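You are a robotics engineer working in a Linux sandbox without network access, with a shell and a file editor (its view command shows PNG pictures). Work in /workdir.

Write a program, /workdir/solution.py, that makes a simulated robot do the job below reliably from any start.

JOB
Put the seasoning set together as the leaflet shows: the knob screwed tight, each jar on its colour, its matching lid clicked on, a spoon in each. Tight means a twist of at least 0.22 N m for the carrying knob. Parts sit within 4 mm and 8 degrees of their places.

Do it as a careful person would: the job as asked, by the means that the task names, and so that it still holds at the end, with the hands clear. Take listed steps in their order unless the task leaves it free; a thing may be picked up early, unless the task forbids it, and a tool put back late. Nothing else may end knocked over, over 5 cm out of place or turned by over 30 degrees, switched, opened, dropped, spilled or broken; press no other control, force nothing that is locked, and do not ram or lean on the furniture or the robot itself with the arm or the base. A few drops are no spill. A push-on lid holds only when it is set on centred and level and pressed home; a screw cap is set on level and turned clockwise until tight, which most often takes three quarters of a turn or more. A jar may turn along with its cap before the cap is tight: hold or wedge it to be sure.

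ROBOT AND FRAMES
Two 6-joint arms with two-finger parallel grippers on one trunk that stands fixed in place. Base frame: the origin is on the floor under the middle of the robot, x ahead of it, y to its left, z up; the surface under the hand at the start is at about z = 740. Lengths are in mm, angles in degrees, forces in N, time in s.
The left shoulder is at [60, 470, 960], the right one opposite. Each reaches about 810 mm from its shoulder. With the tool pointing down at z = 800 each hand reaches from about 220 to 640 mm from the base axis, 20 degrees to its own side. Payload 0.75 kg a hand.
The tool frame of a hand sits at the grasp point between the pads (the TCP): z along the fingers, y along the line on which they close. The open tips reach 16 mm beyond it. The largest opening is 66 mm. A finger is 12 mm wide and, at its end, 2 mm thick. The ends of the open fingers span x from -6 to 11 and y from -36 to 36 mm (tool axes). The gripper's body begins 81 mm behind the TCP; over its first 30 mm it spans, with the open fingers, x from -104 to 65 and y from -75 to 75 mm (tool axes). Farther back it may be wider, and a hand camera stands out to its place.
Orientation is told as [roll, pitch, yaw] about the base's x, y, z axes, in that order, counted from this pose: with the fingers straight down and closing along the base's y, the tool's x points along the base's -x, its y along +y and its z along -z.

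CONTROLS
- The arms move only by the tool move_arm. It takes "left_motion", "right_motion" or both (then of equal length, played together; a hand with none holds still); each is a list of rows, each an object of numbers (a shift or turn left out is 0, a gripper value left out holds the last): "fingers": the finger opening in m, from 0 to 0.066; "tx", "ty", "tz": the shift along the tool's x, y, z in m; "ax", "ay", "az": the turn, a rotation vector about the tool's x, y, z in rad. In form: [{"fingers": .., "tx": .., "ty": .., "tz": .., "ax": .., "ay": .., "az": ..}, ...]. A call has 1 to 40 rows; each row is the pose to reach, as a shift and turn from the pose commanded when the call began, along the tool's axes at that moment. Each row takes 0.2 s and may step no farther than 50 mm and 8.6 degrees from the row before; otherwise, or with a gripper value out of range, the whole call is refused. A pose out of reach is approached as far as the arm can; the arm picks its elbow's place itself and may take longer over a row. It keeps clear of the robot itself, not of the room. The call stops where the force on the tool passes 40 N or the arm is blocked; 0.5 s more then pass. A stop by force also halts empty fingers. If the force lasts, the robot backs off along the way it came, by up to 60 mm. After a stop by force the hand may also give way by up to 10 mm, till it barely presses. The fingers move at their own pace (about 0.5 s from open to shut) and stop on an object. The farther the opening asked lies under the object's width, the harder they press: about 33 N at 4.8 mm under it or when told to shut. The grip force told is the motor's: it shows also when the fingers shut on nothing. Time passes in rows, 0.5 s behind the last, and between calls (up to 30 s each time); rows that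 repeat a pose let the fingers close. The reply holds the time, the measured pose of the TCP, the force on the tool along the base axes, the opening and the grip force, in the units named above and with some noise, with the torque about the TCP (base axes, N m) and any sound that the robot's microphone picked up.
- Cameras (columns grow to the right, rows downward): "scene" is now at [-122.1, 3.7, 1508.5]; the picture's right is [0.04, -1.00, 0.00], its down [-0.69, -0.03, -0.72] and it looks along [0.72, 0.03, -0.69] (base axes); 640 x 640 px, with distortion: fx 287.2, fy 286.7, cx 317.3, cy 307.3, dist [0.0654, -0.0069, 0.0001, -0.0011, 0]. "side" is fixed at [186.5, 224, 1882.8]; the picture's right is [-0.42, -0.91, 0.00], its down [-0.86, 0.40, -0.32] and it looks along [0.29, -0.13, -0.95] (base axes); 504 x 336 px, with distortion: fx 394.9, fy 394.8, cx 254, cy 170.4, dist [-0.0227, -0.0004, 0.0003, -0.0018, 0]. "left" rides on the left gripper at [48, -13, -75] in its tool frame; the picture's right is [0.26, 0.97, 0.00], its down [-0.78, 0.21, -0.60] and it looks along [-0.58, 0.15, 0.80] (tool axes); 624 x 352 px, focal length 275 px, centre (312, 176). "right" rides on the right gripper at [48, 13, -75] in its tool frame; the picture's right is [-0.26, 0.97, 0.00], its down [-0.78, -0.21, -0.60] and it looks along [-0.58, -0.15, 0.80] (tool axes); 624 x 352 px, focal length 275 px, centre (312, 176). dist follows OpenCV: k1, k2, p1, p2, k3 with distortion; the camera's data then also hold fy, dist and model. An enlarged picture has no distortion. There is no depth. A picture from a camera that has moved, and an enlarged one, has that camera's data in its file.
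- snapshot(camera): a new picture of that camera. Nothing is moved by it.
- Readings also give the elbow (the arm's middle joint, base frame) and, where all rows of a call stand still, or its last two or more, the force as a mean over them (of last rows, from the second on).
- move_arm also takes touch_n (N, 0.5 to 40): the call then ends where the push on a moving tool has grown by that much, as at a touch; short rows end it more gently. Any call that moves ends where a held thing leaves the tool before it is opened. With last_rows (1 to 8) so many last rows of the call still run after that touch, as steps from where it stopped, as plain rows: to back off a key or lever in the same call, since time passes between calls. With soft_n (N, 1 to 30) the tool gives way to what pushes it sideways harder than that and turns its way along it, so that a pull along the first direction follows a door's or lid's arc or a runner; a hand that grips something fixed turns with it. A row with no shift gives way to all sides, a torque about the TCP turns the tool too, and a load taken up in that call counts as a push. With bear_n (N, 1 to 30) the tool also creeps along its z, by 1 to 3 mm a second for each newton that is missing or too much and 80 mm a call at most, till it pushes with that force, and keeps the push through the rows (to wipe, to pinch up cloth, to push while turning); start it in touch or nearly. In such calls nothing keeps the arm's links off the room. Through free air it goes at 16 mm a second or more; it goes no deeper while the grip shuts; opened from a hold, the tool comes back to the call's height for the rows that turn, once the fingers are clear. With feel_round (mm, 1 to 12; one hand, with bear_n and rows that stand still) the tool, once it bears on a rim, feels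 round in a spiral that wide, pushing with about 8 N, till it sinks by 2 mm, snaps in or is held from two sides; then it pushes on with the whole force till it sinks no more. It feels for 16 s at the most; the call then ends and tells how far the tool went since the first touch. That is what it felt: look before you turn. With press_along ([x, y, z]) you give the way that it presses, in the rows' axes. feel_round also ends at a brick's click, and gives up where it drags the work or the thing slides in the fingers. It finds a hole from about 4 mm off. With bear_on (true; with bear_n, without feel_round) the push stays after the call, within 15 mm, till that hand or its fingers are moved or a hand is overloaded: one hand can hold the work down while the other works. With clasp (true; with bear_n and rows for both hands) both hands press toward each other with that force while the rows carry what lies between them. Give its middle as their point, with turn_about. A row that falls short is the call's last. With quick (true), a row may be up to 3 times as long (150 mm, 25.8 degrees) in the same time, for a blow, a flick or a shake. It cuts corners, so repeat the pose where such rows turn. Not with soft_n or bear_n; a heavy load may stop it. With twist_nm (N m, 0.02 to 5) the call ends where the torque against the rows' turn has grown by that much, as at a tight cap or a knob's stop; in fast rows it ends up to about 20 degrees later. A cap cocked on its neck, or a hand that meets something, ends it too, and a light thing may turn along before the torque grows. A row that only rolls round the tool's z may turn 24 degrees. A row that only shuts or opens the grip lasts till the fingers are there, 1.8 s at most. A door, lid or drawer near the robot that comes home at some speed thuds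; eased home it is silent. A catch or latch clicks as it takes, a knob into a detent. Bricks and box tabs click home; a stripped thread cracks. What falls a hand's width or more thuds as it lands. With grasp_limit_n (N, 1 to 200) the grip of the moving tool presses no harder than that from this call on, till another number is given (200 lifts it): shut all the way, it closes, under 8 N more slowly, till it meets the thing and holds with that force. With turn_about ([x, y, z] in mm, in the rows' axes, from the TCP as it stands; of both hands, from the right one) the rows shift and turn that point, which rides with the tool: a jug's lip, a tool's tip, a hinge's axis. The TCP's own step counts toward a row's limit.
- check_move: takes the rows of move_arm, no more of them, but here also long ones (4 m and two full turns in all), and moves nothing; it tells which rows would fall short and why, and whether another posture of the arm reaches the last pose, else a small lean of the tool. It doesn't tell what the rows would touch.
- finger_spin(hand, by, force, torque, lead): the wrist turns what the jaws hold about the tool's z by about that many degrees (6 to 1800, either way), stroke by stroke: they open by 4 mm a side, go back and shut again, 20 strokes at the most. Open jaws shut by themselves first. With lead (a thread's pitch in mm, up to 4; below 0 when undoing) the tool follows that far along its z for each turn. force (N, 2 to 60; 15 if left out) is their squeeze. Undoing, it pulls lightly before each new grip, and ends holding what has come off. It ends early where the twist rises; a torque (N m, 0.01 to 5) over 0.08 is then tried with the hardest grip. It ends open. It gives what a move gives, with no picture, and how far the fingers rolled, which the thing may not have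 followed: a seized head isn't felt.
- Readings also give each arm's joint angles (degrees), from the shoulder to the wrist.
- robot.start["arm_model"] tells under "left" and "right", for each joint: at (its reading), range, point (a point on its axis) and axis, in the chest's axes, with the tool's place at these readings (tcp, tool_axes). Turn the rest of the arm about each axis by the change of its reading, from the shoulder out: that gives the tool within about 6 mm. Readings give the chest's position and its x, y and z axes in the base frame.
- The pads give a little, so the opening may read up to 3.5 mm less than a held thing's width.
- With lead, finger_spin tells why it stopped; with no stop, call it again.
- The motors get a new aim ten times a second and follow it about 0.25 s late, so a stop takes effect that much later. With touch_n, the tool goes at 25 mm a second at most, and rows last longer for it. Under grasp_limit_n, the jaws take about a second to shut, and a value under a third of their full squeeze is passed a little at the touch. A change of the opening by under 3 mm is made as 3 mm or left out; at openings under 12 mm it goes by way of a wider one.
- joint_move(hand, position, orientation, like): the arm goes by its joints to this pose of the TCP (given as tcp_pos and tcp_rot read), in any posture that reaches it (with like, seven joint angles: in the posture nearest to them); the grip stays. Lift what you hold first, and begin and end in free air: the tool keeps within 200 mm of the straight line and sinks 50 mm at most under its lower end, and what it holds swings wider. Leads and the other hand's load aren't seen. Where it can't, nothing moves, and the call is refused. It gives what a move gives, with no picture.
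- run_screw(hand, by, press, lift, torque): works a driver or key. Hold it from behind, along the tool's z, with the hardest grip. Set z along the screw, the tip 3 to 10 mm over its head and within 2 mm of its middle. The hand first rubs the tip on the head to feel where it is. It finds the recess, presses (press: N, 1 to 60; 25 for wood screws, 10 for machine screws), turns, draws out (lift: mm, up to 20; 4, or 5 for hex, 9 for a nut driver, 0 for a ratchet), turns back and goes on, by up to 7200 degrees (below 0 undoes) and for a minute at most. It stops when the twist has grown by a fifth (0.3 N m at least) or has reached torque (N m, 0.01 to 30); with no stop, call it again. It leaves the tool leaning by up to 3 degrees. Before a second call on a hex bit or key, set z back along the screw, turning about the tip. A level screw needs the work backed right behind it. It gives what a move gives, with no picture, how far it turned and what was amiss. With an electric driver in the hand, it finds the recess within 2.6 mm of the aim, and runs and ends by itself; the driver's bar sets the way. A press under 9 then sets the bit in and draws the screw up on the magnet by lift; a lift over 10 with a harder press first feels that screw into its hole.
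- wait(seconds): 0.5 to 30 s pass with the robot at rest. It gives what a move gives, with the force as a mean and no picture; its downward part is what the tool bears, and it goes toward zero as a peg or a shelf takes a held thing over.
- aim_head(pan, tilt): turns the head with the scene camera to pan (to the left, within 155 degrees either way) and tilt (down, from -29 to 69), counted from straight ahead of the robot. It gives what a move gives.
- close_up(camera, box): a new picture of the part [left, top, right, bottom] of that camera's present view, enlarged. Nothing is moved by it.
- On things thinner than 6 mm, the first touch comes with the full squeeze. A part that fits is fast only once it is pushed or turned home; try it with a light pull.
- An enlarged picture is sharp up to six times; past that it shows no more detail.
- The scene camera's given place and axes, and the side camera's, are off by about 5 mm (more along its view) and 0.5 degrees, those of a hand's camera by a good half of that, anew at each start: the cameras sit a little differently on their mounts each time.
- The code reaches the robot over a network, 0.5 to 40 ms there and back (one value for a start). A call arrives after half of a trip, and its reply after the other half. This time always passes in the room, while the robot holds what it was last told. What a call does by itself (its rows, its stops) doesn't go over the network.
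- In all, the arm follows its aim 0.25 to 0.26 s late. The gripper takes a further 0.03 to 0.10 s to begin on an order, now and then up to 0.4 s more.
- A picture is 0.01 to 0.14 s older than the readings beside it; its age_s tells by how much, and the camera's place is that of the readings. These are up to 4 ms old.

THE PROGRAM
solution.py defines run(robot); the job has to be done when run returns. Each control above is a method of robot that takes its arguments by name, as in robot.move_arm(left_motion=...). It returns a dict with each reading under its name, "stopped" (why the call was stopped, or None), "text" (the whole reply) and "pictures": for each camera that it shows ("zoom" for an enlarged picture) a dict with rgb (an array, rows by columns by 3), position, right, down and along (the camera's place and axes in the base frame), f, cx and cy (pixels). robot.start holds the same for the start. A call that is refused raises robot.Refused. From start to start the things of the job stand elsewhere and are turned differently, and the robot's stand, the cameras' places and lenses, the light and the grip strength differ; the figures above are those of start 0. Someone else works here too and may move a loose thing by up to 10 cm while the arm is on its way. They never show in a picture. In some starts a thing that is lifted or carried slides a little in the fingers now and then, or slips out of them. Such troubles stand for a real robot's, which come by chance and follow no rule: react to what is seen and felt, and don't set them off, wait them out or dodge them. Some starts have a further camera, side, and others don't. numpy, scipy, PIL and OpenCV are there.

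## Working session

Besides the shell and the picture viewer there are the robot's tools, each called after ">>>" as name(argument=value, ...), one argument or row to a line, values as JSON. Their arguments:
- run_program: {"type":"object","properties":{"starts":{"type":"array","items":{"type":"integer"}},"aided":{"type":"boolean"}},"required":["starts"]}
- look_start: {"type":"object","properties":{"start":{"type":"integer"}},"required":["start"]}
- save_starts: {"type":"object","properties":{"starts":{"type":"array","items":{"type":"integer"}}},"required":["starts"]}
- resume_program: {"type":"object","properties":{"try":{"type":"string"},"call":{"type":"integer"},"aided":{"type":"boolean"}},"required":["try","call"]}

Start 0 reads:
t: 0.0
left_tcp_pos: [389.6, 147.4, 978.9]
left_tcp_rot: [0.6, 0.6, -0.3]
left_ft_force: [0.1, 0.2, 0.5]
left_ft_torque: [-0.01, 0.0, 0.0]
left_gripper_width: 65.9
left_finger_force: 0.0
left_joint angles: [44.4, 21.8, 0.0, 75.4, 0.1, 83.7, 44.0]
left_elbow: [178.9, 352.8, 1216.2]
right_tcp_pos: [372.2, -187.8, 984.4]
right_tcp_rot: [-0.6, 0.6, 0.2]
right_ft_force: [0.9, -1.0, 0.3]
right_ft_torque: [-0.01, 0.01, -0.01]
right_gripper_width: 65.9
right_finger_force: 0.1
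right_joint angles: [42.1, 13.7, 0.0, 86.6, 0.0, 80.6, 41.9]
right_elbow: [156.0, -384.1, 1237.0]
chest position: [0.1, 0.1, 960.1]
chest axes: [[1.0, 0.0, 0.0], [0.0, 1.0, 0.0], [0.0, 0.0, 1.0]]
head pan, tilt: [2.5, 43.6]
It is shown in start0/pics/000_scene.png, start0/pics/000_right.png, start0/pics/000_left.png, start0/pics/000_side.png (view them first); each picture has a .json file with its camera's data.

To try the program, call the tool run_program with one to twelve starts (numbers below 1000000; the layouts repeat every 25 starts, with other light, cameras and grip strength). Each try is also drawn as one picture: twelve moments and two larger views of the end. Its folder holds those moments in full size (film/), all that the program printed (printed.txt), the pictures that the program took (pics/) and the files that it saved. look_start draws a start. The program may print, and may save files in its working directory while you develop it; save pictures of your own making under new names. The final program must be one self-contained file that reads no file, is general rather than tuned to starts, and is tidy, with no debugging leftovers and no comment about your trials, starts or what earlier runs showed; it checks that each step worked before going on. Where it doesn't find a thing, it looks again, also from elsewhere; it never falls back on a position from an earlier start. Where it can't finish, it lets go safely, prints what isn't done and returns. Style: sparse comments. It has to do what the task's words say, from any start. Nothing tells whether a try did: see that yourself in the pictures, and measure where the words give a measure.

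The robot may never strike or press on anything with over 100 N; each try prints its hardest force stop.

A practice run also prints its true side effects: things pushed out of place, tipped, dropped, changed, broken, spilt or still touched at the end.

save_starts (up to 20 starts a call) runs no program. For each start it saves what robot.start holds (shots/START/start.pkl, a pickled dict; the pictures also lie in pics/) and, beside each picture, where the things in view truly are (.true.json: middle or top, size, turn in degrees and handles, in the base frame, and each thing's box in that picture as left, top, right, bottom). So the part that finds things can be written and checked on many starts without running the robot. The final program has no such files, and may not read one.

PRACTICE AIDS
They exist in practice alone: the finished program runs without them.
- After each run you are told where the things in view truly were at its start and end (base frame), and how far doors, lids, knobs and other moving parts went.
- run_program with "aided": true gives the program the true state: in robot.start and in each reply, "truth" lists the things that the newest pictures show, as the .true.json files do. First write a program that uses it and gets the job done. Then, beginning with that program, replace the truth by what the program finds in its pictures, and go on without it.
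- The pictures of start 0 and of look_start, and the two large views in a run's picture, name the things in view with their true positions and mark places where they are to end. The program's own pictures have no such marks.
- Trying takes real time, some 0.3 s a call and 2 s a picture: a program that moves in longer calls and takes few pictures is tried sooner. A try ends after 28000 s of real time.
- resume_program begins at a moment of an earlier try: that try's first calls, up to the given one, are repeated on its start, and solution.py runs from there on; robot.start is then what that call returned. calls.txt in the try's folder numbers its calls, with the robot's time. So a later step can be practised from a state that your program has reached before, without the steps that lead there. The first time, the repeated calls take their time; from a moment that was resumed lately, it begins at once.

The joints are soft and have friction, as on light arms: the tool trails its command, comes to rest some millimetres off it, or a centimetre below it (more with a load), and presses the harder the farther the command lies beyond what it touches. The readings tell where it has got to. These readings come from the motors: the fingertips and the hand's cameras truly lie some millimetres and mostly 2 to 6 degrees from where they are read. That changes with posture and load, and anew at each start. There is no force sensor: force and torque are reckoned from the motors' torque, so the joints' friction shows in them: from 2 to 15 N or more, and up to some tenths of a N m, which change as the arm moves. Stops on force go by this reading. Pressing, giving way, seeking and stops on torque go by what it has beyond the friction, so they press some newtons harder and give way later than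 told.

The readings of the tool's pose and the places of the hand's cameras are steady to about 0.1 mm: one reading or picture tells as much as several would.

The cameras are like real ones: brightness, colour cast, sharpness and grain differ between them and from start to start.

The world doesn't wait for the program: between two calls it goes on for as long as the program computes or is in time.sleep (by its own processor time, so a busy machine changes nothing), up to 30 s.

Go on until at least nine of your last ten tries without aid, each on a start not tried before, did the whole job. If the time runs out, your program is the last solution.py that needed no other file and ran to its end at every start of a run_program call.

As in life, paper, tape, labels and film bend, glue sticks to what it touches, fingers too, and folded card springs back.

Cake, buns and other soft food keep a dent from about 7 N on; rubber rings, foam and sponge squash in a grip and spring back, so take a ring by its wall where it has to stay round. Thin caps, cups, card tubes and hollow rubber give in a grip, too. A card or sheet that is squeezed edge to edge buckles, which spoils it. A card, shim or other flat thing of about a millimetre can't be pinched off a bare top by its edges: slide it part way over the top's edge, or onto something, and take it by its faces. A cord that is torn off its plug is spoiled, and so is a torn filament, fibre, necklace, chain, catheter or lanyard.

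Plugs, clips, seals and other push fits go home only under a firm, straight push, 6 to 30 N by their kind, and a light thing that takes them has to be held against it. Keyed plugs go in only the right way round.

```bash
cd /workdir; ls -laR . | head -60; cat start0/pics/*.json; nproc; free -g; python3 -c "import cv2, numpy, scipy; print(cv2.__version__, numpy.__version__, scipy.__version__)"; pip list 2>/dev/null
```

```text
.:
total 16
drwxr-xr-x  4 agent agent 4096 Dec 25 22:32 .
drwxr-xr-x 22 root  root  4096 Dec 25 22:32 ..
drwxr-xr-x  2 agent agent 4096 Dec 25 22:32 pics
drwxr-xr-x  3 agent agent 4096 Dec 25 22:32 start0

./pics:
total 8
drwxr-xr-x 2 agent agent 4096 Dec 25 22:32 .
drwxr-xr-x 4 agent agent 4096 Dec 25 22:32 ..

./start0:
total 12
drwxr-xr-x 3 agent agent 4096 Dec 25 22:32 .
drwxr-xr-x 4 agent agent 4096 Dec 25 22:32 ..
drwxr-xr-x 2 agent agent 4096 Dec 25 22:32 pics

./start0/pics:
total 1360
drwxr-xr-x 2 agent agent   4096 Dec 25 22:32 .
drwxr-xr-x 3 agent agent   4096 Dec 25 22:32 ..
-rw-r--r-- 1 agent agent    196 Jan  1  1970 000_left.json
-rw-r--r-- 1 agent agent 290762 Jan  1  1970 000_left.png
-rw-r--r-- 1 agent agent    196 Jan  1  1970 000_right.json
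-rw-r--r-- 1 agent agent 291524 Jan  1  1970 000_right.png
-rw-r--r-- 1 agent agent    271 Jan  1  1970 000_scene.json
-rw-r--r-- 1 agent agent 501911 Jan  1  1970 000_scene.png
-rw-r--r-- 1 agent agent    277 Jan  1  1970 000_side.json
-rw-r--r-- 1 agent agent 275689 Jan  1  1970 000_side.png
{"position": [342.6, 135.1, 1054.7], "right": [-0.2507, 0.9679, 0.0137], "down": [0.7832, 0.1946, 0.5906], "along": [0.5689, 0.1587, -0.8069], "f": 275.0, "cx": 312.0, "cy": 176.0, "age_s": 0.028}{"position": [325.3, -174.3, 1059.2], "right": [0.2527, 0.9674, -0.0123], "down": [0.783, -0.197, 0.5899], "along": [0.5684, -0.1587, -0.8073], "f": 275.0, "cx": 312.0, "cy": 176.0, "age_s": 0.04}{"position": [-122.1, 3.7, 1508.5], "right": [0.0435, -0.9991, 0.0], "down": [-0.6895, -0.03, -0.7237], "along": [0.723, 0.0315, -0.6901], "f": 287.2, "cx": 317.3, "cy": 307.3, "fy": 286.7, "dist": [0.0654, -0.0069, 0.0001, -0.0011, 0], "model": "radial", "age_s": 0.038}{"position": [186.5, 224.0, 1882.8], "right": [-0.4191, -0.9079, 0.0], "down": [-0.8606, 0.3972, -0.3188], "along": [0.2895, -0.1336, -0.9478], "f": 394.9, "cx": 254.0, "cy": 170.4, "fy": 394.8, "dist": [-0.0227, -0.0004, 0.0003, -0.0018, 0], "model": "radial", "age_s": 0.066}2
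               total        used        free      shared  buff/cache   available
Mem:               3           0           3           0           0           3
Swap:              0           0           0
4.12.0 2.3.5 1.16.1
```

View /workdir/start0/pics/000_scene.png

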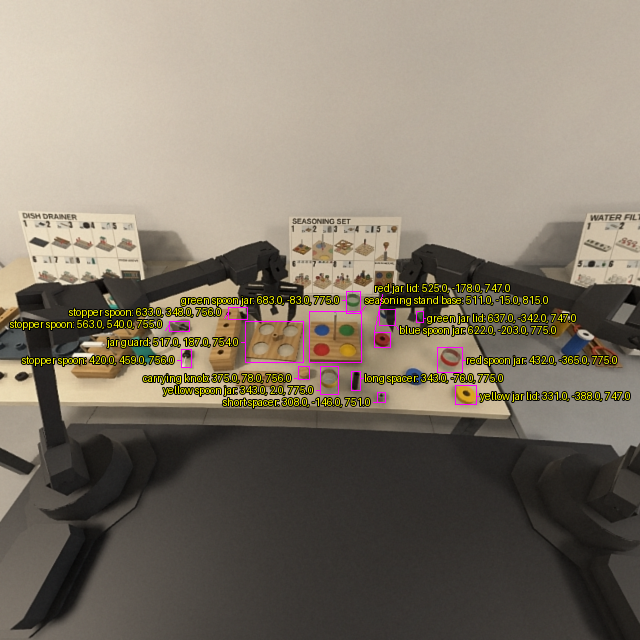

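View /workdir/start0/pics/000_right.png

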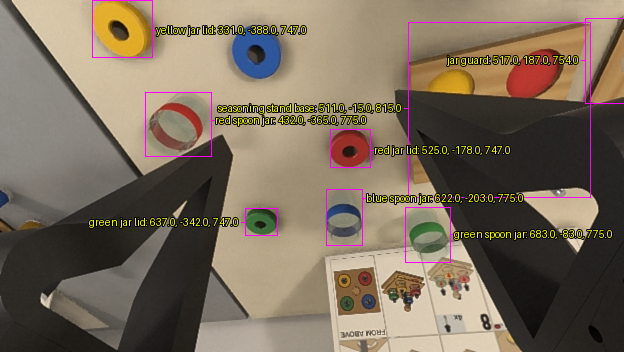

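View /workdir/start0/pics/000_left.png

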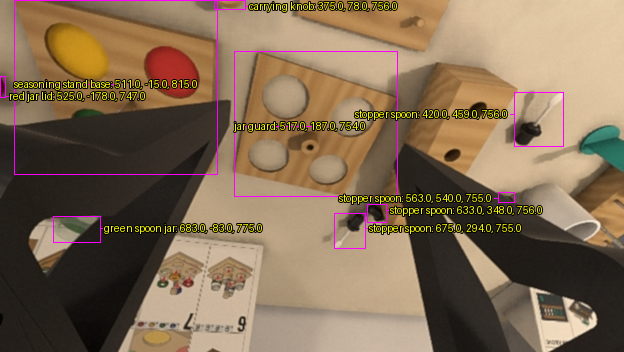

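View /workdir/start0/pics/000_side.png

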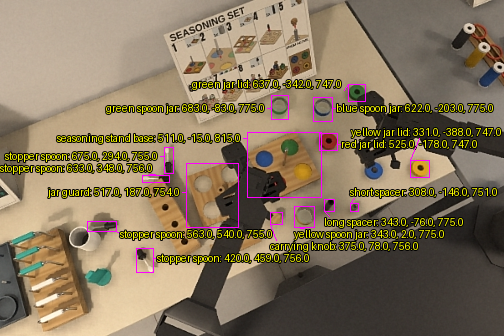

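>>> save_starts(
  starts=[0,1,2,3,4,5,6,7,8,9,10,11,12],
)

```text
shots/0: start.pkl, pics/000_scene.true.json, pics/000_right.true.json, pics/000_left.true.json, pics/000_side.true.json
shots/1: start.pkl, pics/000_scene.true.json, pics/000_right.true.json, pics/000_left.true.json, pics/000_side.true.json
shots/2: start.pkl, pics/000_scene.true.json, pics/000_right.true.json, pics/000_left.true.json, pics/000_side.true.json
shots/3: start.pkl, pics/000_scene.true.json, pics/000_right.true.json, pics/000_left.true.json, pics/000_side.true.json
shots/4: start.pkl, pics/000_scene.true.json, pics/000_right.true.json, pics/000_left.true.json, pics/000_side.true.json
shots/5: start.pkl, pics/000_scene.true.json, pics/000_right.true.json, pics/000_left.true.json, pics/000_side.true.json
shots/6: start.pkl, pics/000_scene.true.json, pics/000_right.true.json, pics/000_left.true.json, pics/000_side.true.json
shots/7: start.pkl, pics/000_scene.true.json, pics/000_right.true.json, pics/000_left.true.json, pics/000_side.true.json
shots/8: start.pkl, pics/000_scene.true.json, pics/000_right.true.json, pics/000_left.true.json, pics/000_side.true.json
shots/9: start.pkl, pics/000_scene.true.json, pics/000_right.true.json, pics/000_left.true.json, pics/000_side.true.json
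shots/10: start.pkl, pics/000_scene.true.json, pics/000_right.true.json, pics/000_left.true.json, pics/000_side.true.json
shots/11: start.pkl, pics/000_scene.true.json, pics/000_right.true.json, pics/000_left.true.json, pics/000_side.true.json
shots/12: start.pkl, pics/000_scene.true.json, pics/000_right.true.json, pics/000_left.true.json, pics/000_side.true.json
```

```bash
cd /workdir; cat > solution.py <<'EOF'
def run(robot):
    print(robot.start.keys())
    for k,v in robot.start.items():
        if k!='pictures': print(k, v)
    r=robot.close_up(camera='scene', box=[280,205,410,305])
    print(r['text'])
    print({k:(v if k!='rgb' else v.shape) for k,v in r['pictures']['zoom'].items()})
    r=robot.close_up(camera='scene', box=[285,212,350,262])
    r=robot.close_up(camera='scene', box=[340,212,405,262])
    r=robot.close_up(camera='scene', box=[285,250,350,300])
    r=robot.close_up(camera='scene', box=[340,250,405,300])
    r=robot.close_up(camera='scene', box=[200,290,320,410])
    r=robot.close_up(camera='scene', box=[290,290,410,410])
    r=robot.close_up(camera='scene', box=[370,290,490,410])
    r=robot.close_up(camera='scene', box=[130,280,250,400])
    r=robot.close_up(camera='side', box=[150,0,330,120])
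EOF
```

```text
(no output)
```

>>> run_program(
  starts=[0],
  aided=true,
)

```text
start 0: the program ran to its end; ended at 0 s after 10 calls; force stops 0; side effects: none; picture: runs/002_start0/film.png
truly, at the start (base frame, mm): seasoning stand base middle [511.0, -15.0, 815.0], turned -89.0 degrees; short spacer middle [308.0, -146.0, 751.0], turned -127.0 degrees; jar guard middle [517.0, 187.0, 754.0], turned -4.0 degrees; long spacer middle [343.0, -76.0, 775.0], turned 94.0 degrees; red spoon jar middle [432.0, -365.0, 775.0], turned 132.0 degrees; stopper spoon middle [563.0, 540.0, 755.0], turned -12.0 degrees; yellow spoon jar middle [343.0, 2.0, 775.0], turned 177.0 degrees; stopper spoon middle [420.0, 459.0, 756.0], turned 104.0 degrees; green spoon jar middle [683.0, -83.0, 775.0], turned -24.0 degrees; stopper spoon middle [633.0, 348.0, 756.0], turned -24.0 degrees; blue spoon jar middle [622.0, -203.0, 775.0], turned -167.0 degrees; stopper spoon middle [675.0, 294.0, 755.0], turned -111.0 degrees; carrying knob middle [375.0, 78.0, 756.0], turned -19.0 degrees; red jar lid middle [525.0, -178.0, 747.0], turned 104.0 degrees; yellow jar lid middle [331.0, -388.0, 747.0], turned -106.0 degrees; green jar lid middle [637.0, -342.0, 747.0], turned 119.0 degrees
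truly, at the end (base frame, mm): seasoning stand base middle [511.0, -15.0, 815.0], turned -89.0 degrees; short spacer middle [308.0, -146.0, 751.0], turned -127.0 degrees; jar guard middle [517.0, 187.0, 754.0], turned -4.0 degrees; long spacer middle [343.0, -76.0, 775.0], turned 94.0 degrees; red spoon jar middle [432.0, -365.0, 775.0], turned 132.0 degrees; stopper spoon middle [563.0, 540.0, 755.0], turned -12.0 degrees; yellow spoon jar middle [343.0, 2.0, 775.0], turned 177.0 degrees; stopper spoon middle [420.0, 459.0, 756.0], turned 104.0 degrees; green spoon jar middle [683.0, -83.0, 775.0], turned -24.0 degrees; stopper spoon middle [633.0, 348.0, 756.0], turned -24.0 degrees; blue spoon jar middle [622.0, -203.0, 775.0], turned -167.0 degrees; stopper spoon middle [675.0, 294.0, 755.0], turned -111.0 degrees; carrying knob middle [375.0, 78.0, 756.0], turned -19.0 degrees; red jar lid middle [525.0, -178.0, 747.0], turned 104.0 degrees; yellow jar lid middle [331.0, -388.0, 747.0], turned -106.0 degrees; green jar lid middle [637.0, -342.0, 747.0], turned 119.0 degrees
.0, 'tilt': 0, 'foot_top_z': [740.0, 810.0]}, {'name': 'stopper spoon', 'centre': [675.0, 294.0, 755.0], 'size': [25.0, 25.0, 78.0], 'yaw': -111.0, 'tilt': 101, 'foot_top_z': [734.0, 777.0]}, {'name': 'carrying knob', 'centre': [375.0, 78.0, 756.0], 'size': [34.0, 34.0, 32.0], 'yaw': -19.0, 'tilt': 0, 'foot_top_z': [740.0, 772.0]}, {'name': 'red jar lid', 'centre': [525.0, -178.0, 747.0], 'size': [52.0, 52.0, 14.0], 'yaw': 104.0, 'tilt': 0, 'foot_top_z': [740.0, 754.0]}, {'name': 'yellow jar lid', 'centre': [331.0, -388.0, 747.0], 'size': [52.0, 52.0, 14.0], 'yaw': -106.0, 'tilt': 0, 'foot_top_z': [740.0, 754.0]}, {'name': 'green jar lid', 'centre': [637.0, -342.0, 747.0], 'size': [52.0, 52.0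, 14.0], 'yaw': 119.0, 'tilt': 0, 'foot_top_z': [740.0, 754.0]}]
arm_model {'left': {'at': [44.35, 21.8, 0.0, 75.42, 0.06, 83.67, 44.03], 'range': [[-175.0, 175.0], [-104.0, 70.0], [0.0, 0.0], [2.0, 178.0], [-175.0, 175.0], [-105.0, 126.0], [-175.0, 175.0]], 'point': [[60.0, 470.0, -48.0], [60.0, 470.0, 0.0], [60.0, 470.0, 0.0], [179.2, 353.4, 256.4], [321.1, 214.7, 231.3], [392.0, 145.4, 218.7], [390.8, 146.4, 114.0]], 'axis': [[0.0, 0.0, -1.0], [0.6991, 0.715, 0.0], [0.0, 0.0, 0.0], [0.6991, 0.715, 0.0], [-0.7094, 0.6936, 0.1257], [0.699, 0.7151, -0.001], [0.0118, -0.0102, 0.9999]], 'slides': [False, False, False, False, False, False, False], 'tcp': [389.7, 147.4, 19.0], 'tool_axes': [[-0.9999, 0.0048, 0.011], [0.0049, 0.9999, 0.0101], [-0.011, 0.0102, -0.9999]]}, 'right': {'at': [42.11, 13.67, 0.0, 86.62, 0.0, 80.62, 41.86], 'range': [[-175.0, 175.0], [-104.0, 70.0], [0.0, 0.0], [2.0, 178.0], [-175.0, 175.0], [-105.0, 126.0], [-175.0, 175.0]], 'point': [[60.0, -470.0, -48.1], [60.0, -470.0, 0.0], [60.0, -470.0, 0.0], [155.5, -383.6, 277.4], [301.5, -251.7, 241.7], [374.5, -185.7, 223.8], [373.2, -186.8, 119.1]], 'axis': [[0.0, 0.0, 1.0], [-0.6706, 0.7418, 0.0], [0.0, 0.0, 0.0], [-0.6706, 0.7418, 0.0], [0.7299, 0.6598, -0.1787], [-0.6706, 0.7418, 0.0], [-0.0118, -0.0107, -0.9999]], 'slides': [False, False, False, False, False, False, False], 'tcp': [372.2, -187.8, 24.1], 'tool_axes': [[-0.9999, -0.0036, 0.0111], [-0.0037, 0.9999, -0.0107], [-0.011, -0.0107, -0.9999]]}}
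4.95 times; it has an f, cx and cy of its own
{'position': array([-122.1,    3.7, 1508.5]), 'right': array([ 0.0435, -0.9991,  0.    ]), 'down': array([-0.6895, -0.03  , -0.7237]), 'along': array([ 0.723 ,  0.0315, -0.6901]), 'f': 1420.3, 'cx': 184.0, 'cy': 576.8, 'age_s': 0.045, 'rgb': (640, 640, 3)}
```

```bash
cd /workdir; ls -R runs | head -80; cat runs/002_start0/printed.txt | cut -c1-3000; cat runs/002_start0/calls.txt; cat shots/0/pics/000_scene.true.json; ls -R shots/0
```

```text
runs:
002_start0

runs/002_start0:
calls.txt
film
film.png
pics
printed.txt
solution.py

runs/002_start0/film:
00_0s.png
01_0s.png
02_0s.png
03_0s.png
04_0s.png
05_0s.png
06_0s.png
07_0s.png
08_0s.png
09_0s.png
10_0s.png
11_0s.png

runs/002_start0/pics:
000_left.json
000_left.png
000_right.json
000_right.png
000_scene.json
000_scene.png
000_side.json
000_side.png
001_zoom.json
001_zoom.png
002_zoom.json
002_zoom.png
003_zoom.json
003_zoom.png
004_zoom.json
004_zoom.png
005_zoom.json
005_zoom.png
006_zoom.json
006_zoom.png
007_zoom.json
007_zoom.png
008_zoom.json
008_zoom.png
009_zoom.json
009_zoom.png
010_zoom.json
010_zoom.png
dict_keys(['stopped', 'text', 't', 'left_tcp_pos', 'left_tcp_rot', 'left_ft_force', 'left_ft_torque', 'left_gripper_width', 'left_finger_force', 'left_joint angles', 'left_elbow', 'right_tcp_pos', 'right_tcp_rot', 'right_ft_force', 'right_ft_torque', 'right_gripper_width', 'right_finger_force', 'right_joint angles', 'right_elbow', 'chest position', 'chest axes', 'head pan, tilt', 'truth', 'pictures', 'arm_model'])
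stopped None
text t: 0.0
left_tcp_pos: [389.6, 147.4, 978.9]
left_tcp_rot: [0.6, 0.6, -0.3]
left_ft_force: [0.1, 0.2, 0.5]
left_ft_torque: [-0.01, 0.0, 0.0]
left_gripper_width: 65.9
left_finger_force: 0.0
left_joint angles: [44.4, 21.8, 0.0, 75.4, 0.1, 83.7, 44.0]
left_elbow: [178.9, 352.8, 1216.2]
right_tcp_pos: [372.2, -187.8, 984.4]
right_tcp_rot: [-0.6, 0.6, 0.2]
right_ft_force: [0.9, -1.0, 0.3]
right_ft_torque: [-0.01, 0.01, -0.01]
right_gripper_width: 65.9
right_finger_force: 0.1
right_joint angles: [42.1, 13.7, 0.0, 86.6, 0.0, 80.6, 41.9]
right_elbow: [156.0, -384.1, 1237.0]
chest position: [0.1, 0.1, 960.1]
chest axes: [[1.0, 0.0, 0.0], [0.0, 1.0, 0.0], [0.0, 0.0, 1.0]]
head pan, tilt: [2.5, 43.6]
t 0.0
left_tcp_pos [389.6, 147.4, 978.9]
left_tcp_rot [0.6, 0.6, -0.3]
left_ft_force [0.1, 0.2, 0.5]
left_ft_torque [-0.01, 0.0, 0.0]
left_gripper_width 65.9
left_finger_force 0.0
left_joint angles [44.4, 21.8, 0.0, 75.4, 0.1, 83.7, 44.0]
left_elbow [178.9, 352.8, 1216.2]
right_tcp_pos [372.2, -187.8, 984.4]
right_tcp_rot [-0.6, 0.6, 0.2]
right_ft_force [0.9, -1.0, 0.3]
right_ft_torque [-0.01, 0.01, -0.01]
right_gripper_width 65.9
right_finger_force 0.1
right_joint angles [42.1, 13.7, 0.0, 86.6, 0.0, 80.6, 41.9]
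right_elbow [156.0, -384.1, 1237.0]
chest position [0.1, 0.1, 960.1]
chest axes [[1.0, 0.0, 0.0], [0.0, 1.0, 0.0], [0.0, 0.0, 1.0]]
head pan, tilt [2.5, 43.6]
truth [{'name': 'seasoning stand base', 'centre': [511.0, -15.0, 815.0], 'size': [166.0, 166.0, 150.0], 'yaw': -89.0, 'tilt': 0, 'foot_top_z': [740.0, 890.0]}, {'name': 'short spacer', 'centre': [308.0, -146.0, 751.0], 'size': [18.0, 18.0, 22.0], 'yaw': -127.0, 'tilt': 0, 'foot_top_z': [740.0, 762.0]}, {'name': 'jar guard', 'centre': [517.0, 187.0, 754.0], 'size': [166.0, 166.0, 28.0], 'yaw': -4.0, 'tilt': 0, 'foot_top_z': [740.0, 768.0]}, {'name': 'long spacer', 'centre': [343.0, -76.0, 775.0], 'size': [18.0, 18.0, 70.0], 'yaw': 94.0, 'tilt': 0, 'foot_top_z': [740.0, 810.0]}, {'name': 'red spoon jar', 'centre': [432.0, -365.0, 775.0], 'size': [52.0, 52.0, 70.0], 'yaw': 132.0, 'tilt': 0, 'foot_top_z': [740.0, 810.0]}, {'name': 'stopper spoon', 'centre': [563.0, 540.0, 755.0], 'size': [25.0, 25.0, 78.0], 'yaw': -12.0, 'tilt': 101, 'foot_top_z': [734.0, 777.0]}, {'name': 'yellow spoon jar', 'centre': [343.0, 2.0, 775.0], 'size': [52.0, 52.0, 70.0], 'yaw': 177.0, 'tilt': 0, 'foot_top_z': [740.0, 810.0]}, {'name': 'stopper spoon', 'centre': [420.0, 459.0, 756.0], 'size': [25.0, 25.0, 78.0], 'yaw': 104.0, 'tilt': 101, 'foot_top_z': [736.0, 775.0]}, {'name': 'green spoon jar', 'centre': [683.0, -83.0, 775.0], 'size': [52.0, 52.0, 70.0], 'yaw': -24.0, 'tilt': 0, 'foot_top_z': [740.0, 810.0]}, {'name': 'stopper spoon', 'centre': [633.0, 348.0, 756.0], 'size': [25.0, 25.0, 78.0], 'yaw': -24.0, 'tilt': 101, 'foot_top_z': [736.0, 775.0]}, {'name': 'blue spoon jar', 'centre': [622.0, -203.0, 775.0], 'size': [52.0, 52.0, 70.0], 'yaw': -167.0, 'tilt': 0, 'foot_top_z': [740.0, 810.0]}, {'name': 'stopper spoon', 'centre': [675.0,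 294.0, 755.0], 'size': [25.0, 25.0, 78.0], 'yaw': -111.0, 'tilt': 101, 'foot_top_z': [734.0, 777.0]}, {'name': 'carrying knob', 'centre': [375.0, 78.0, 756.0], 'size': [34.0, 34.0, 32.0], 'yaw': -19.0, 'tilt': 0, 'foot_top_z': [740.0, 772.0]}, {'name': 'red jar lid', 'centre': [525.0, -178.0, 747.0], 'size': [52.0, 52.0, 14.0], 'yaw': 104.0, 'tilt': 0, 'foot_top_z': [740.0, 754.0]}, {'name': 'yellow jar lid', 'centre': [331.0, -388.0, 747.0], 'size': [52.0, 52.0, 14.0], 'yaw': -106.0, 'tilt': 0, 'foot_top_z': [740.0, 754.0]}, {'name': 'green jar lid', 'centre': [637.0, -342.0, 747.0], 'size': [52.0, 52.0, 14.0], 'yaw': 119.0, 'tilt': 0, 'foot_top_z': [740.0, 754.0]}]
arm_model {'left': {'at': [44.35, 21.8, 0.0, 75.42, 0.06, 83.67, 44.03], 'range': [[-175.0, 175.0], [-104.0, 70.0], [0.0, 0.0], [2.0, 178.0], [-175.0, 175.0], [-105.0, 126.0], [-175.0, 175.0]], 'point': [[60.0, 470.0, -48.0], [60.0, 470.0, 0.0], [60.0, 470.0, 0.0], [179.2, 353.4, 256.4], [321.1, 214.7, 231.3], [392.0, 145.4, 218.7], [390.8, 146.4, 114.0]], 'axis': [[0.0, 0.0, -1.0], [0.6991, 0.715, 0.0], [0.0, 0.0, 0.0], [0.6991, 0.715, 0.0], [-0.7094, 0.6936, 0.1257], [0.699, 0.7151, -0.001], [0.0118, -0.0102, 0.9999]], 'slides': [False, False, False, False, False, False, False], 'tcp': [389.7, 147.4, 19.0], 'tool_axes': [[-0.9999, 0.0048, 0.011], [0.0049, 0.9999, 0.0101], [-0.011, 0.0102, -0.9999]]}, 'right': {'at': [42.11, 13.67, 0.0, 86.62, 0.0, 80.62, 41.86], 'range': [[-175.0, 175.0], [-104.0, 70.0], [0.0, 0.0], [2.0, 178.0], [-175.0, 175.0], [-105.0, 126.0], [-175.0, 175.0]], 'point': [[60.0, -470.0, -48.1], [60.0, -470.0, 0.0], [60.0, -470.0, 0.0], [155.5, -383.6, 277.4], [301.5, -251.7, 241.7], [374.5, -185.7, 223.8], [373.2, -186.8, 119.1]], 'axis': [[0.0, 0.0, 1.0], [-0.6706, 0.7418, 0.0], [0.0,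 0.0, 0.0], [-0.6706, 0.7418, 0.0], [0.7299, 0.6598, -0.1787], [-0.6706, 0.7418, 0.0], [-0.0118, -0.0107, -0.9999]], 'slides': [False, False, False, False, False, False, False], 'tcp': [372.2, -187.8, 24.1], 'tool_axes': [[-0.9999, -0.0036, 0.0111], [-0.0037, 0.9999, -0.0107], [-0.011, -0.0107, -0.9999]]}}
4.95 times; it has an f, cx and cy of its own
{'position': array([-122.1,    3.7, 1508.5]), 'right': array([ 0.0435, -0.9991,  0.    ]), 'down': array([-0.6895, -0.03  , -0.7237]), 'along': array([ 0.723 ,  0.0315, -0.6901]), 'f': 1420.3, 'cx': 184.0, 'cy': 576.8, 'age_s': 0.045, 'rgb': (640, 640, 3)}
1 0.0 s close_up
2 0.1 s close_up
3 0.1 s close_up
4 0.1 s close_up
5 0.1 s close_up
6 0.1 s close_up
7 0.1 s close_up
8 0.2 s close_up
9 0.2 s close_up
10 0.2 s close_up
{"time_s": 0.0, "things": [{"name": "seasoning stand base", "centre": [511.0, -15.0, 815.0], "size": [166.0, 166.0, 150.0], "yaw": -89.0, "tilt": 0, "foot_top_z": [740.0, 890.0], "box": [309, 311, 361, 362]}, {"name": "short spacer", "centre": [308.0, -146.0, 751.0], "size": [18.0, 18.0, 22.0], "yaw": -127.0, "tilt": 0, "foot_top_z": [740.0, 762.0], "box": [377, 392, 385, 402]}, {"name": "jar guard", "centre": [517.0, 187.0, 754.0], "size": [166.0, 166.0, 28.0], "yaw": -4.0, "tilt": 0, "foot_top_z": [740.0, 768.0], "box": [245, 321, 303, 362]}, {"name": "long spacer", "centre": [343.0, -76.0, 775.0], "size": [18.0, 18.0, 70.0], "yaw": 94.0, "tilt": 0, "foot_top_z": [740.0, 810.0], "box": [351, 371, 360, 390]}, {"name": "red spoon jar", "centre": [432.0, -365.0, 775.0], "size": [52.0, 52.0, 70.0], "yaw": 132.0, "tilt": 0, "foot_top_z": [740.0, 810.0], "box": [437, 347, 462, 372]}, {"name": "stopper spoon", "centre": [563.0, 540.0, 755.0], "size": [25.0, 25.0, 78.0], "yaw": -12.0, "tilt": 101, "foot_top_z":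 [734.0, 777.0], "box": [169, 321, 189, 331]}, {"name": "yellow spoon jar", "centre": [343.0, 2.0, 775.0], "size": [52.0, 52.0, 70.0], "yaw": 177.0, "tilt": 0, "foot_top_z": [740.0, 810.0], "box": [320, 366, 338, 394]}, {"name": "stopper spoon", "centre": [420.0, 459.0, 756.0], "size": [25.0, 25.0, 78.0], "yaw": 104.0, "tilt": 101, "foot_top_z": [736.0, 775.0], "box": [181, 349, 191, 367]}, {"name": "green spoon jar", "centre": [683.0, -83.0, 775.0], "size": [52.0, 52.0, 70.0], "yaw": -24.0, "tilt": 0, "foot_top_z": [740.0, 810.0], "box": [346, 291, 360, 313]}, {"name": "stopper spoon", "centre": [633.0, 348.0, 756.0], "size": [25.0, 25.0, 78.0], "yaw": -24.0, "tilt": 101, "foot_top_z": [736.0, 775.0], "box": [228, 307, 247, 319]}, {"name": "blue spoon jar", "centre": [622.0, -203.0, 775.0], "size": [52.0, 52.0, 70.0], "yaw": -167.0, "tilt": 0, "foot_top_z": [740.0, 810.0], "box": [379, 309, 395, 325]}, {"name": "stopper spoon", "centre": [675.0, 294.0, 755.0], "size": [25.0, 25.0, 78.0], "yaw": -111.0, "tilt": 101, "foot_top_z": [734.0, 777.0]}, {"name": "carrying knob", "centre": [375.0, 78.0, 756.0], "size": [34.0, 34.0, 32.0], "yaw": -19.0, "tilt": 0, "foot_top_z": [740.0, 772.0], "box": [298, 366, 309, 379]}, {"name": "red jar lid", "centre": [525.0, -178.0, 747.0], "size": [52.0, 52.0, 14.0], "yaw": 104.0, "tilt": 0, "foot_top_z": [740.0, 754.0], "box": [374, 332, 390, 347]}, {"name": "yellow jar lid", "centre": [331.0, -388.0, 747.0], "size": [52.0, 52.0, 14.0], "yaw": -106.0, "tilt": 0, "foot_top_z": [740.0, 754.0], "box": [455, 385, 476, 404]}, {"name": "green jar lid", "centre": [637.0, -342.0, 747.0], "size": [52.0, 52.0, 14.0], "yaw": 119.0, "tilt": 0, "foot_top_z": [740.0, 754.0], "box": [416, 311, 423, 322]}]}shots/0:
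pics
start.pkl

shots/0/pics:
000_left.json
000_left.png
000_left.true.json
000_right.json
000_right.png
000_right.true.json
000_scene.json
000_scene.png
000_scene.true.json
000_side.json
000_side.png
000_side.true.json
```

View /workdir/runs/002_start0/pics/001_zoom.png

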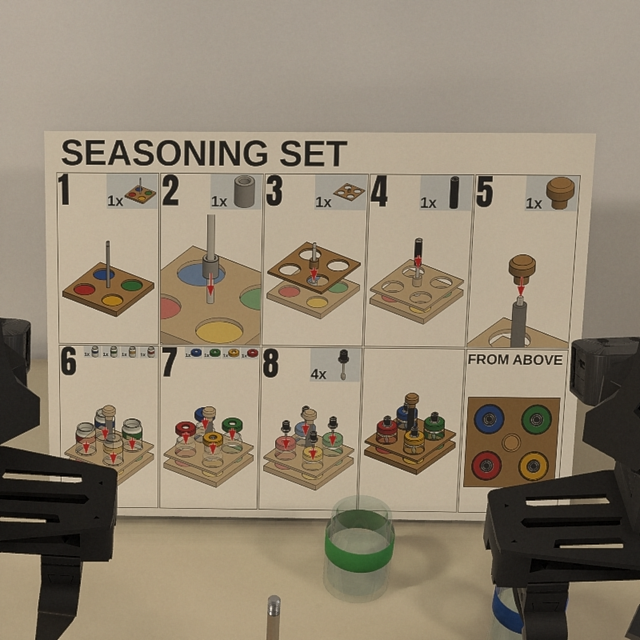

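View /workdir/runs/002_start0/pics/006_zoom.png

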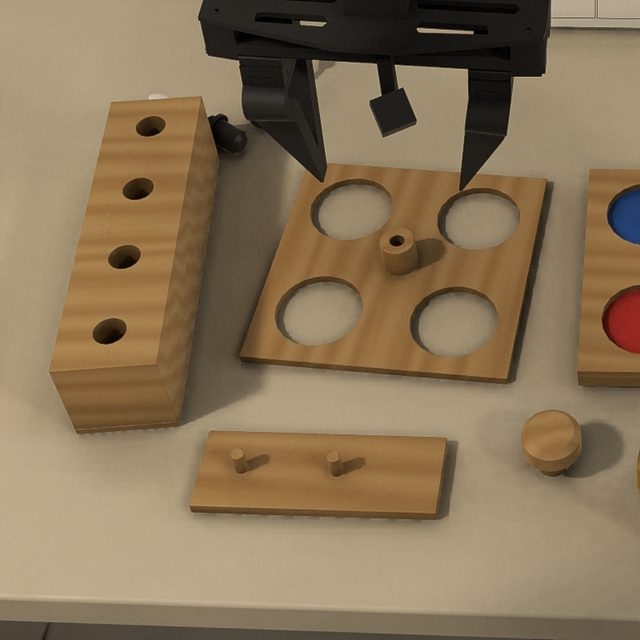

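View /workdir/runs/002_start0/pics/007_zoom.png

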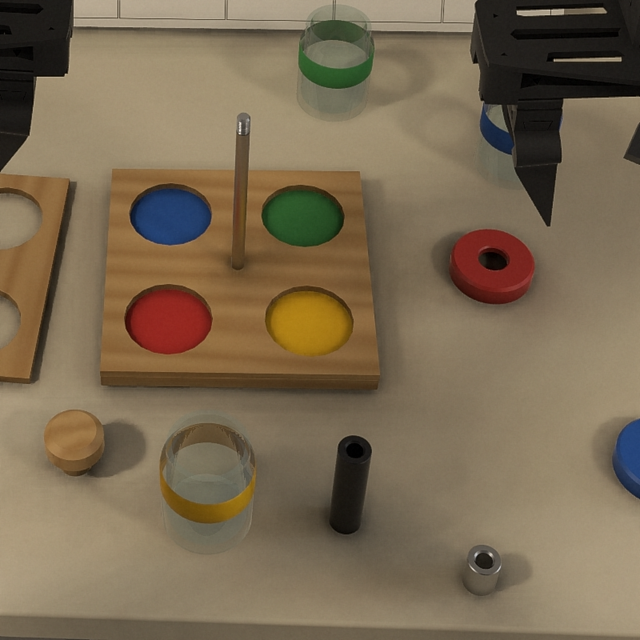

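View /workdir/runs/002_start0/pics/009_zoom.png

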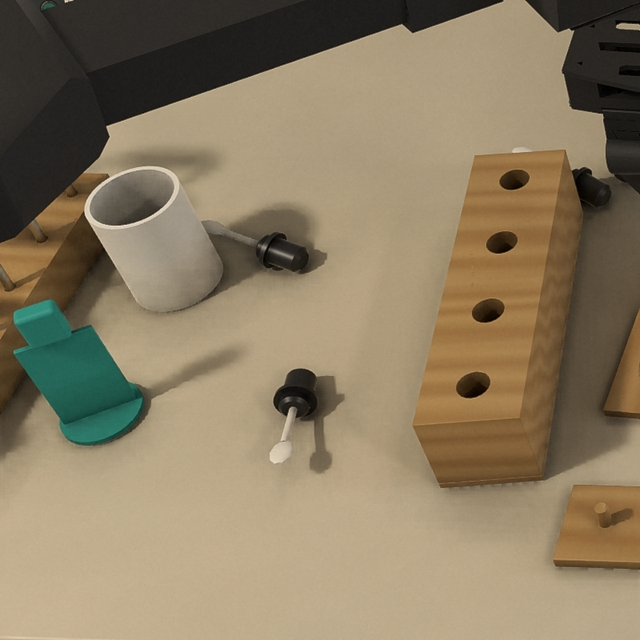

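View /workdir/runs/002_start0/film.png

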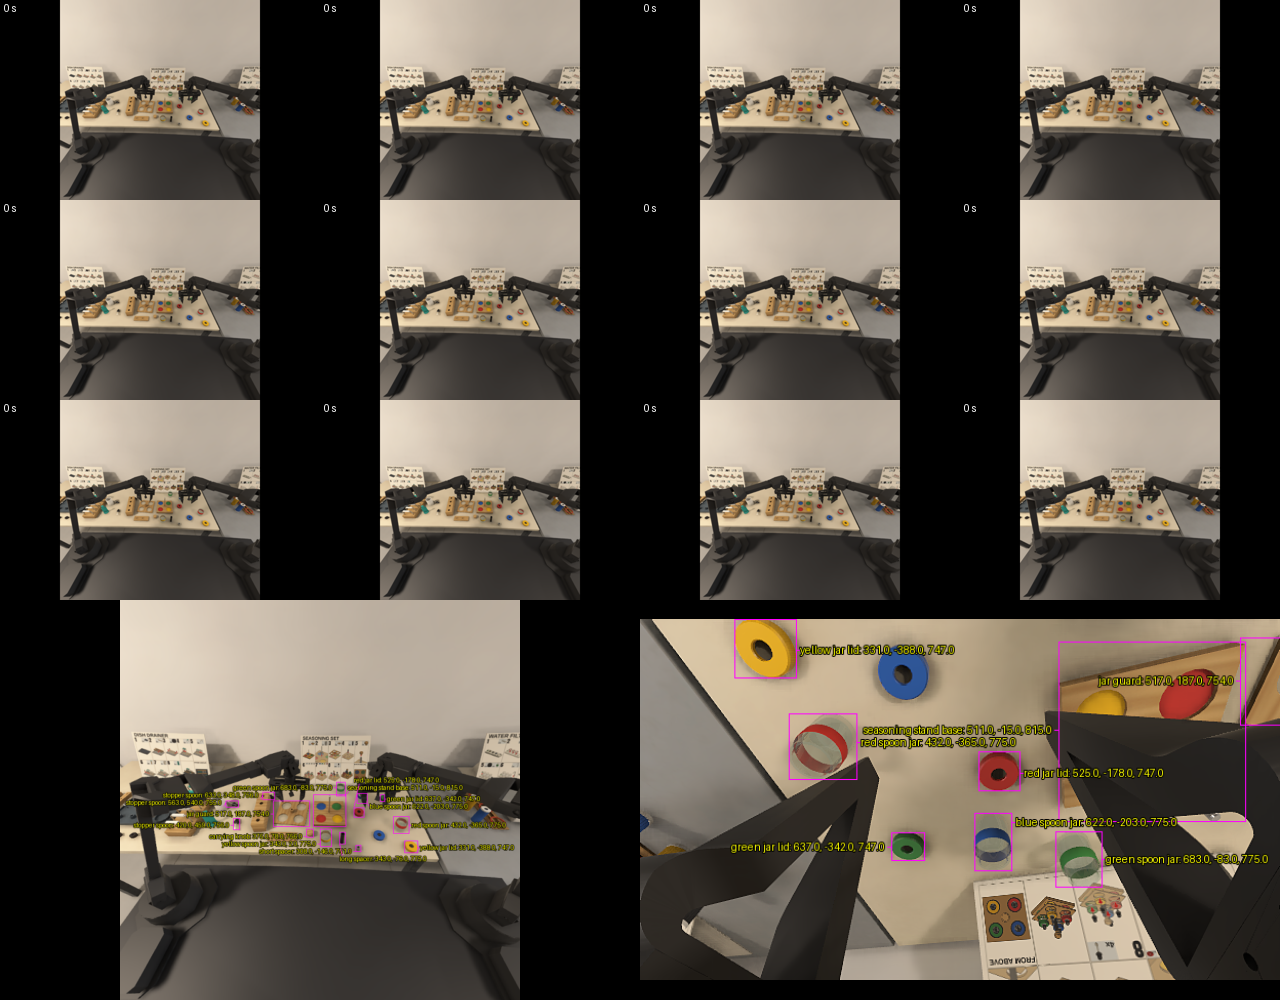

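>>> save_starts(
  starts=[13,14],
)

```text
shots/13: start.pkl, pics/000_scene.true.json, pics/000_right.true.json, pics/000_left.true.json, pics/000_side.true.json
shots/14: start.pkl, pics/000_scene.true.json, pics/000_right.true.json, pics/000_left.true.json, pics/000_side.true.json
```

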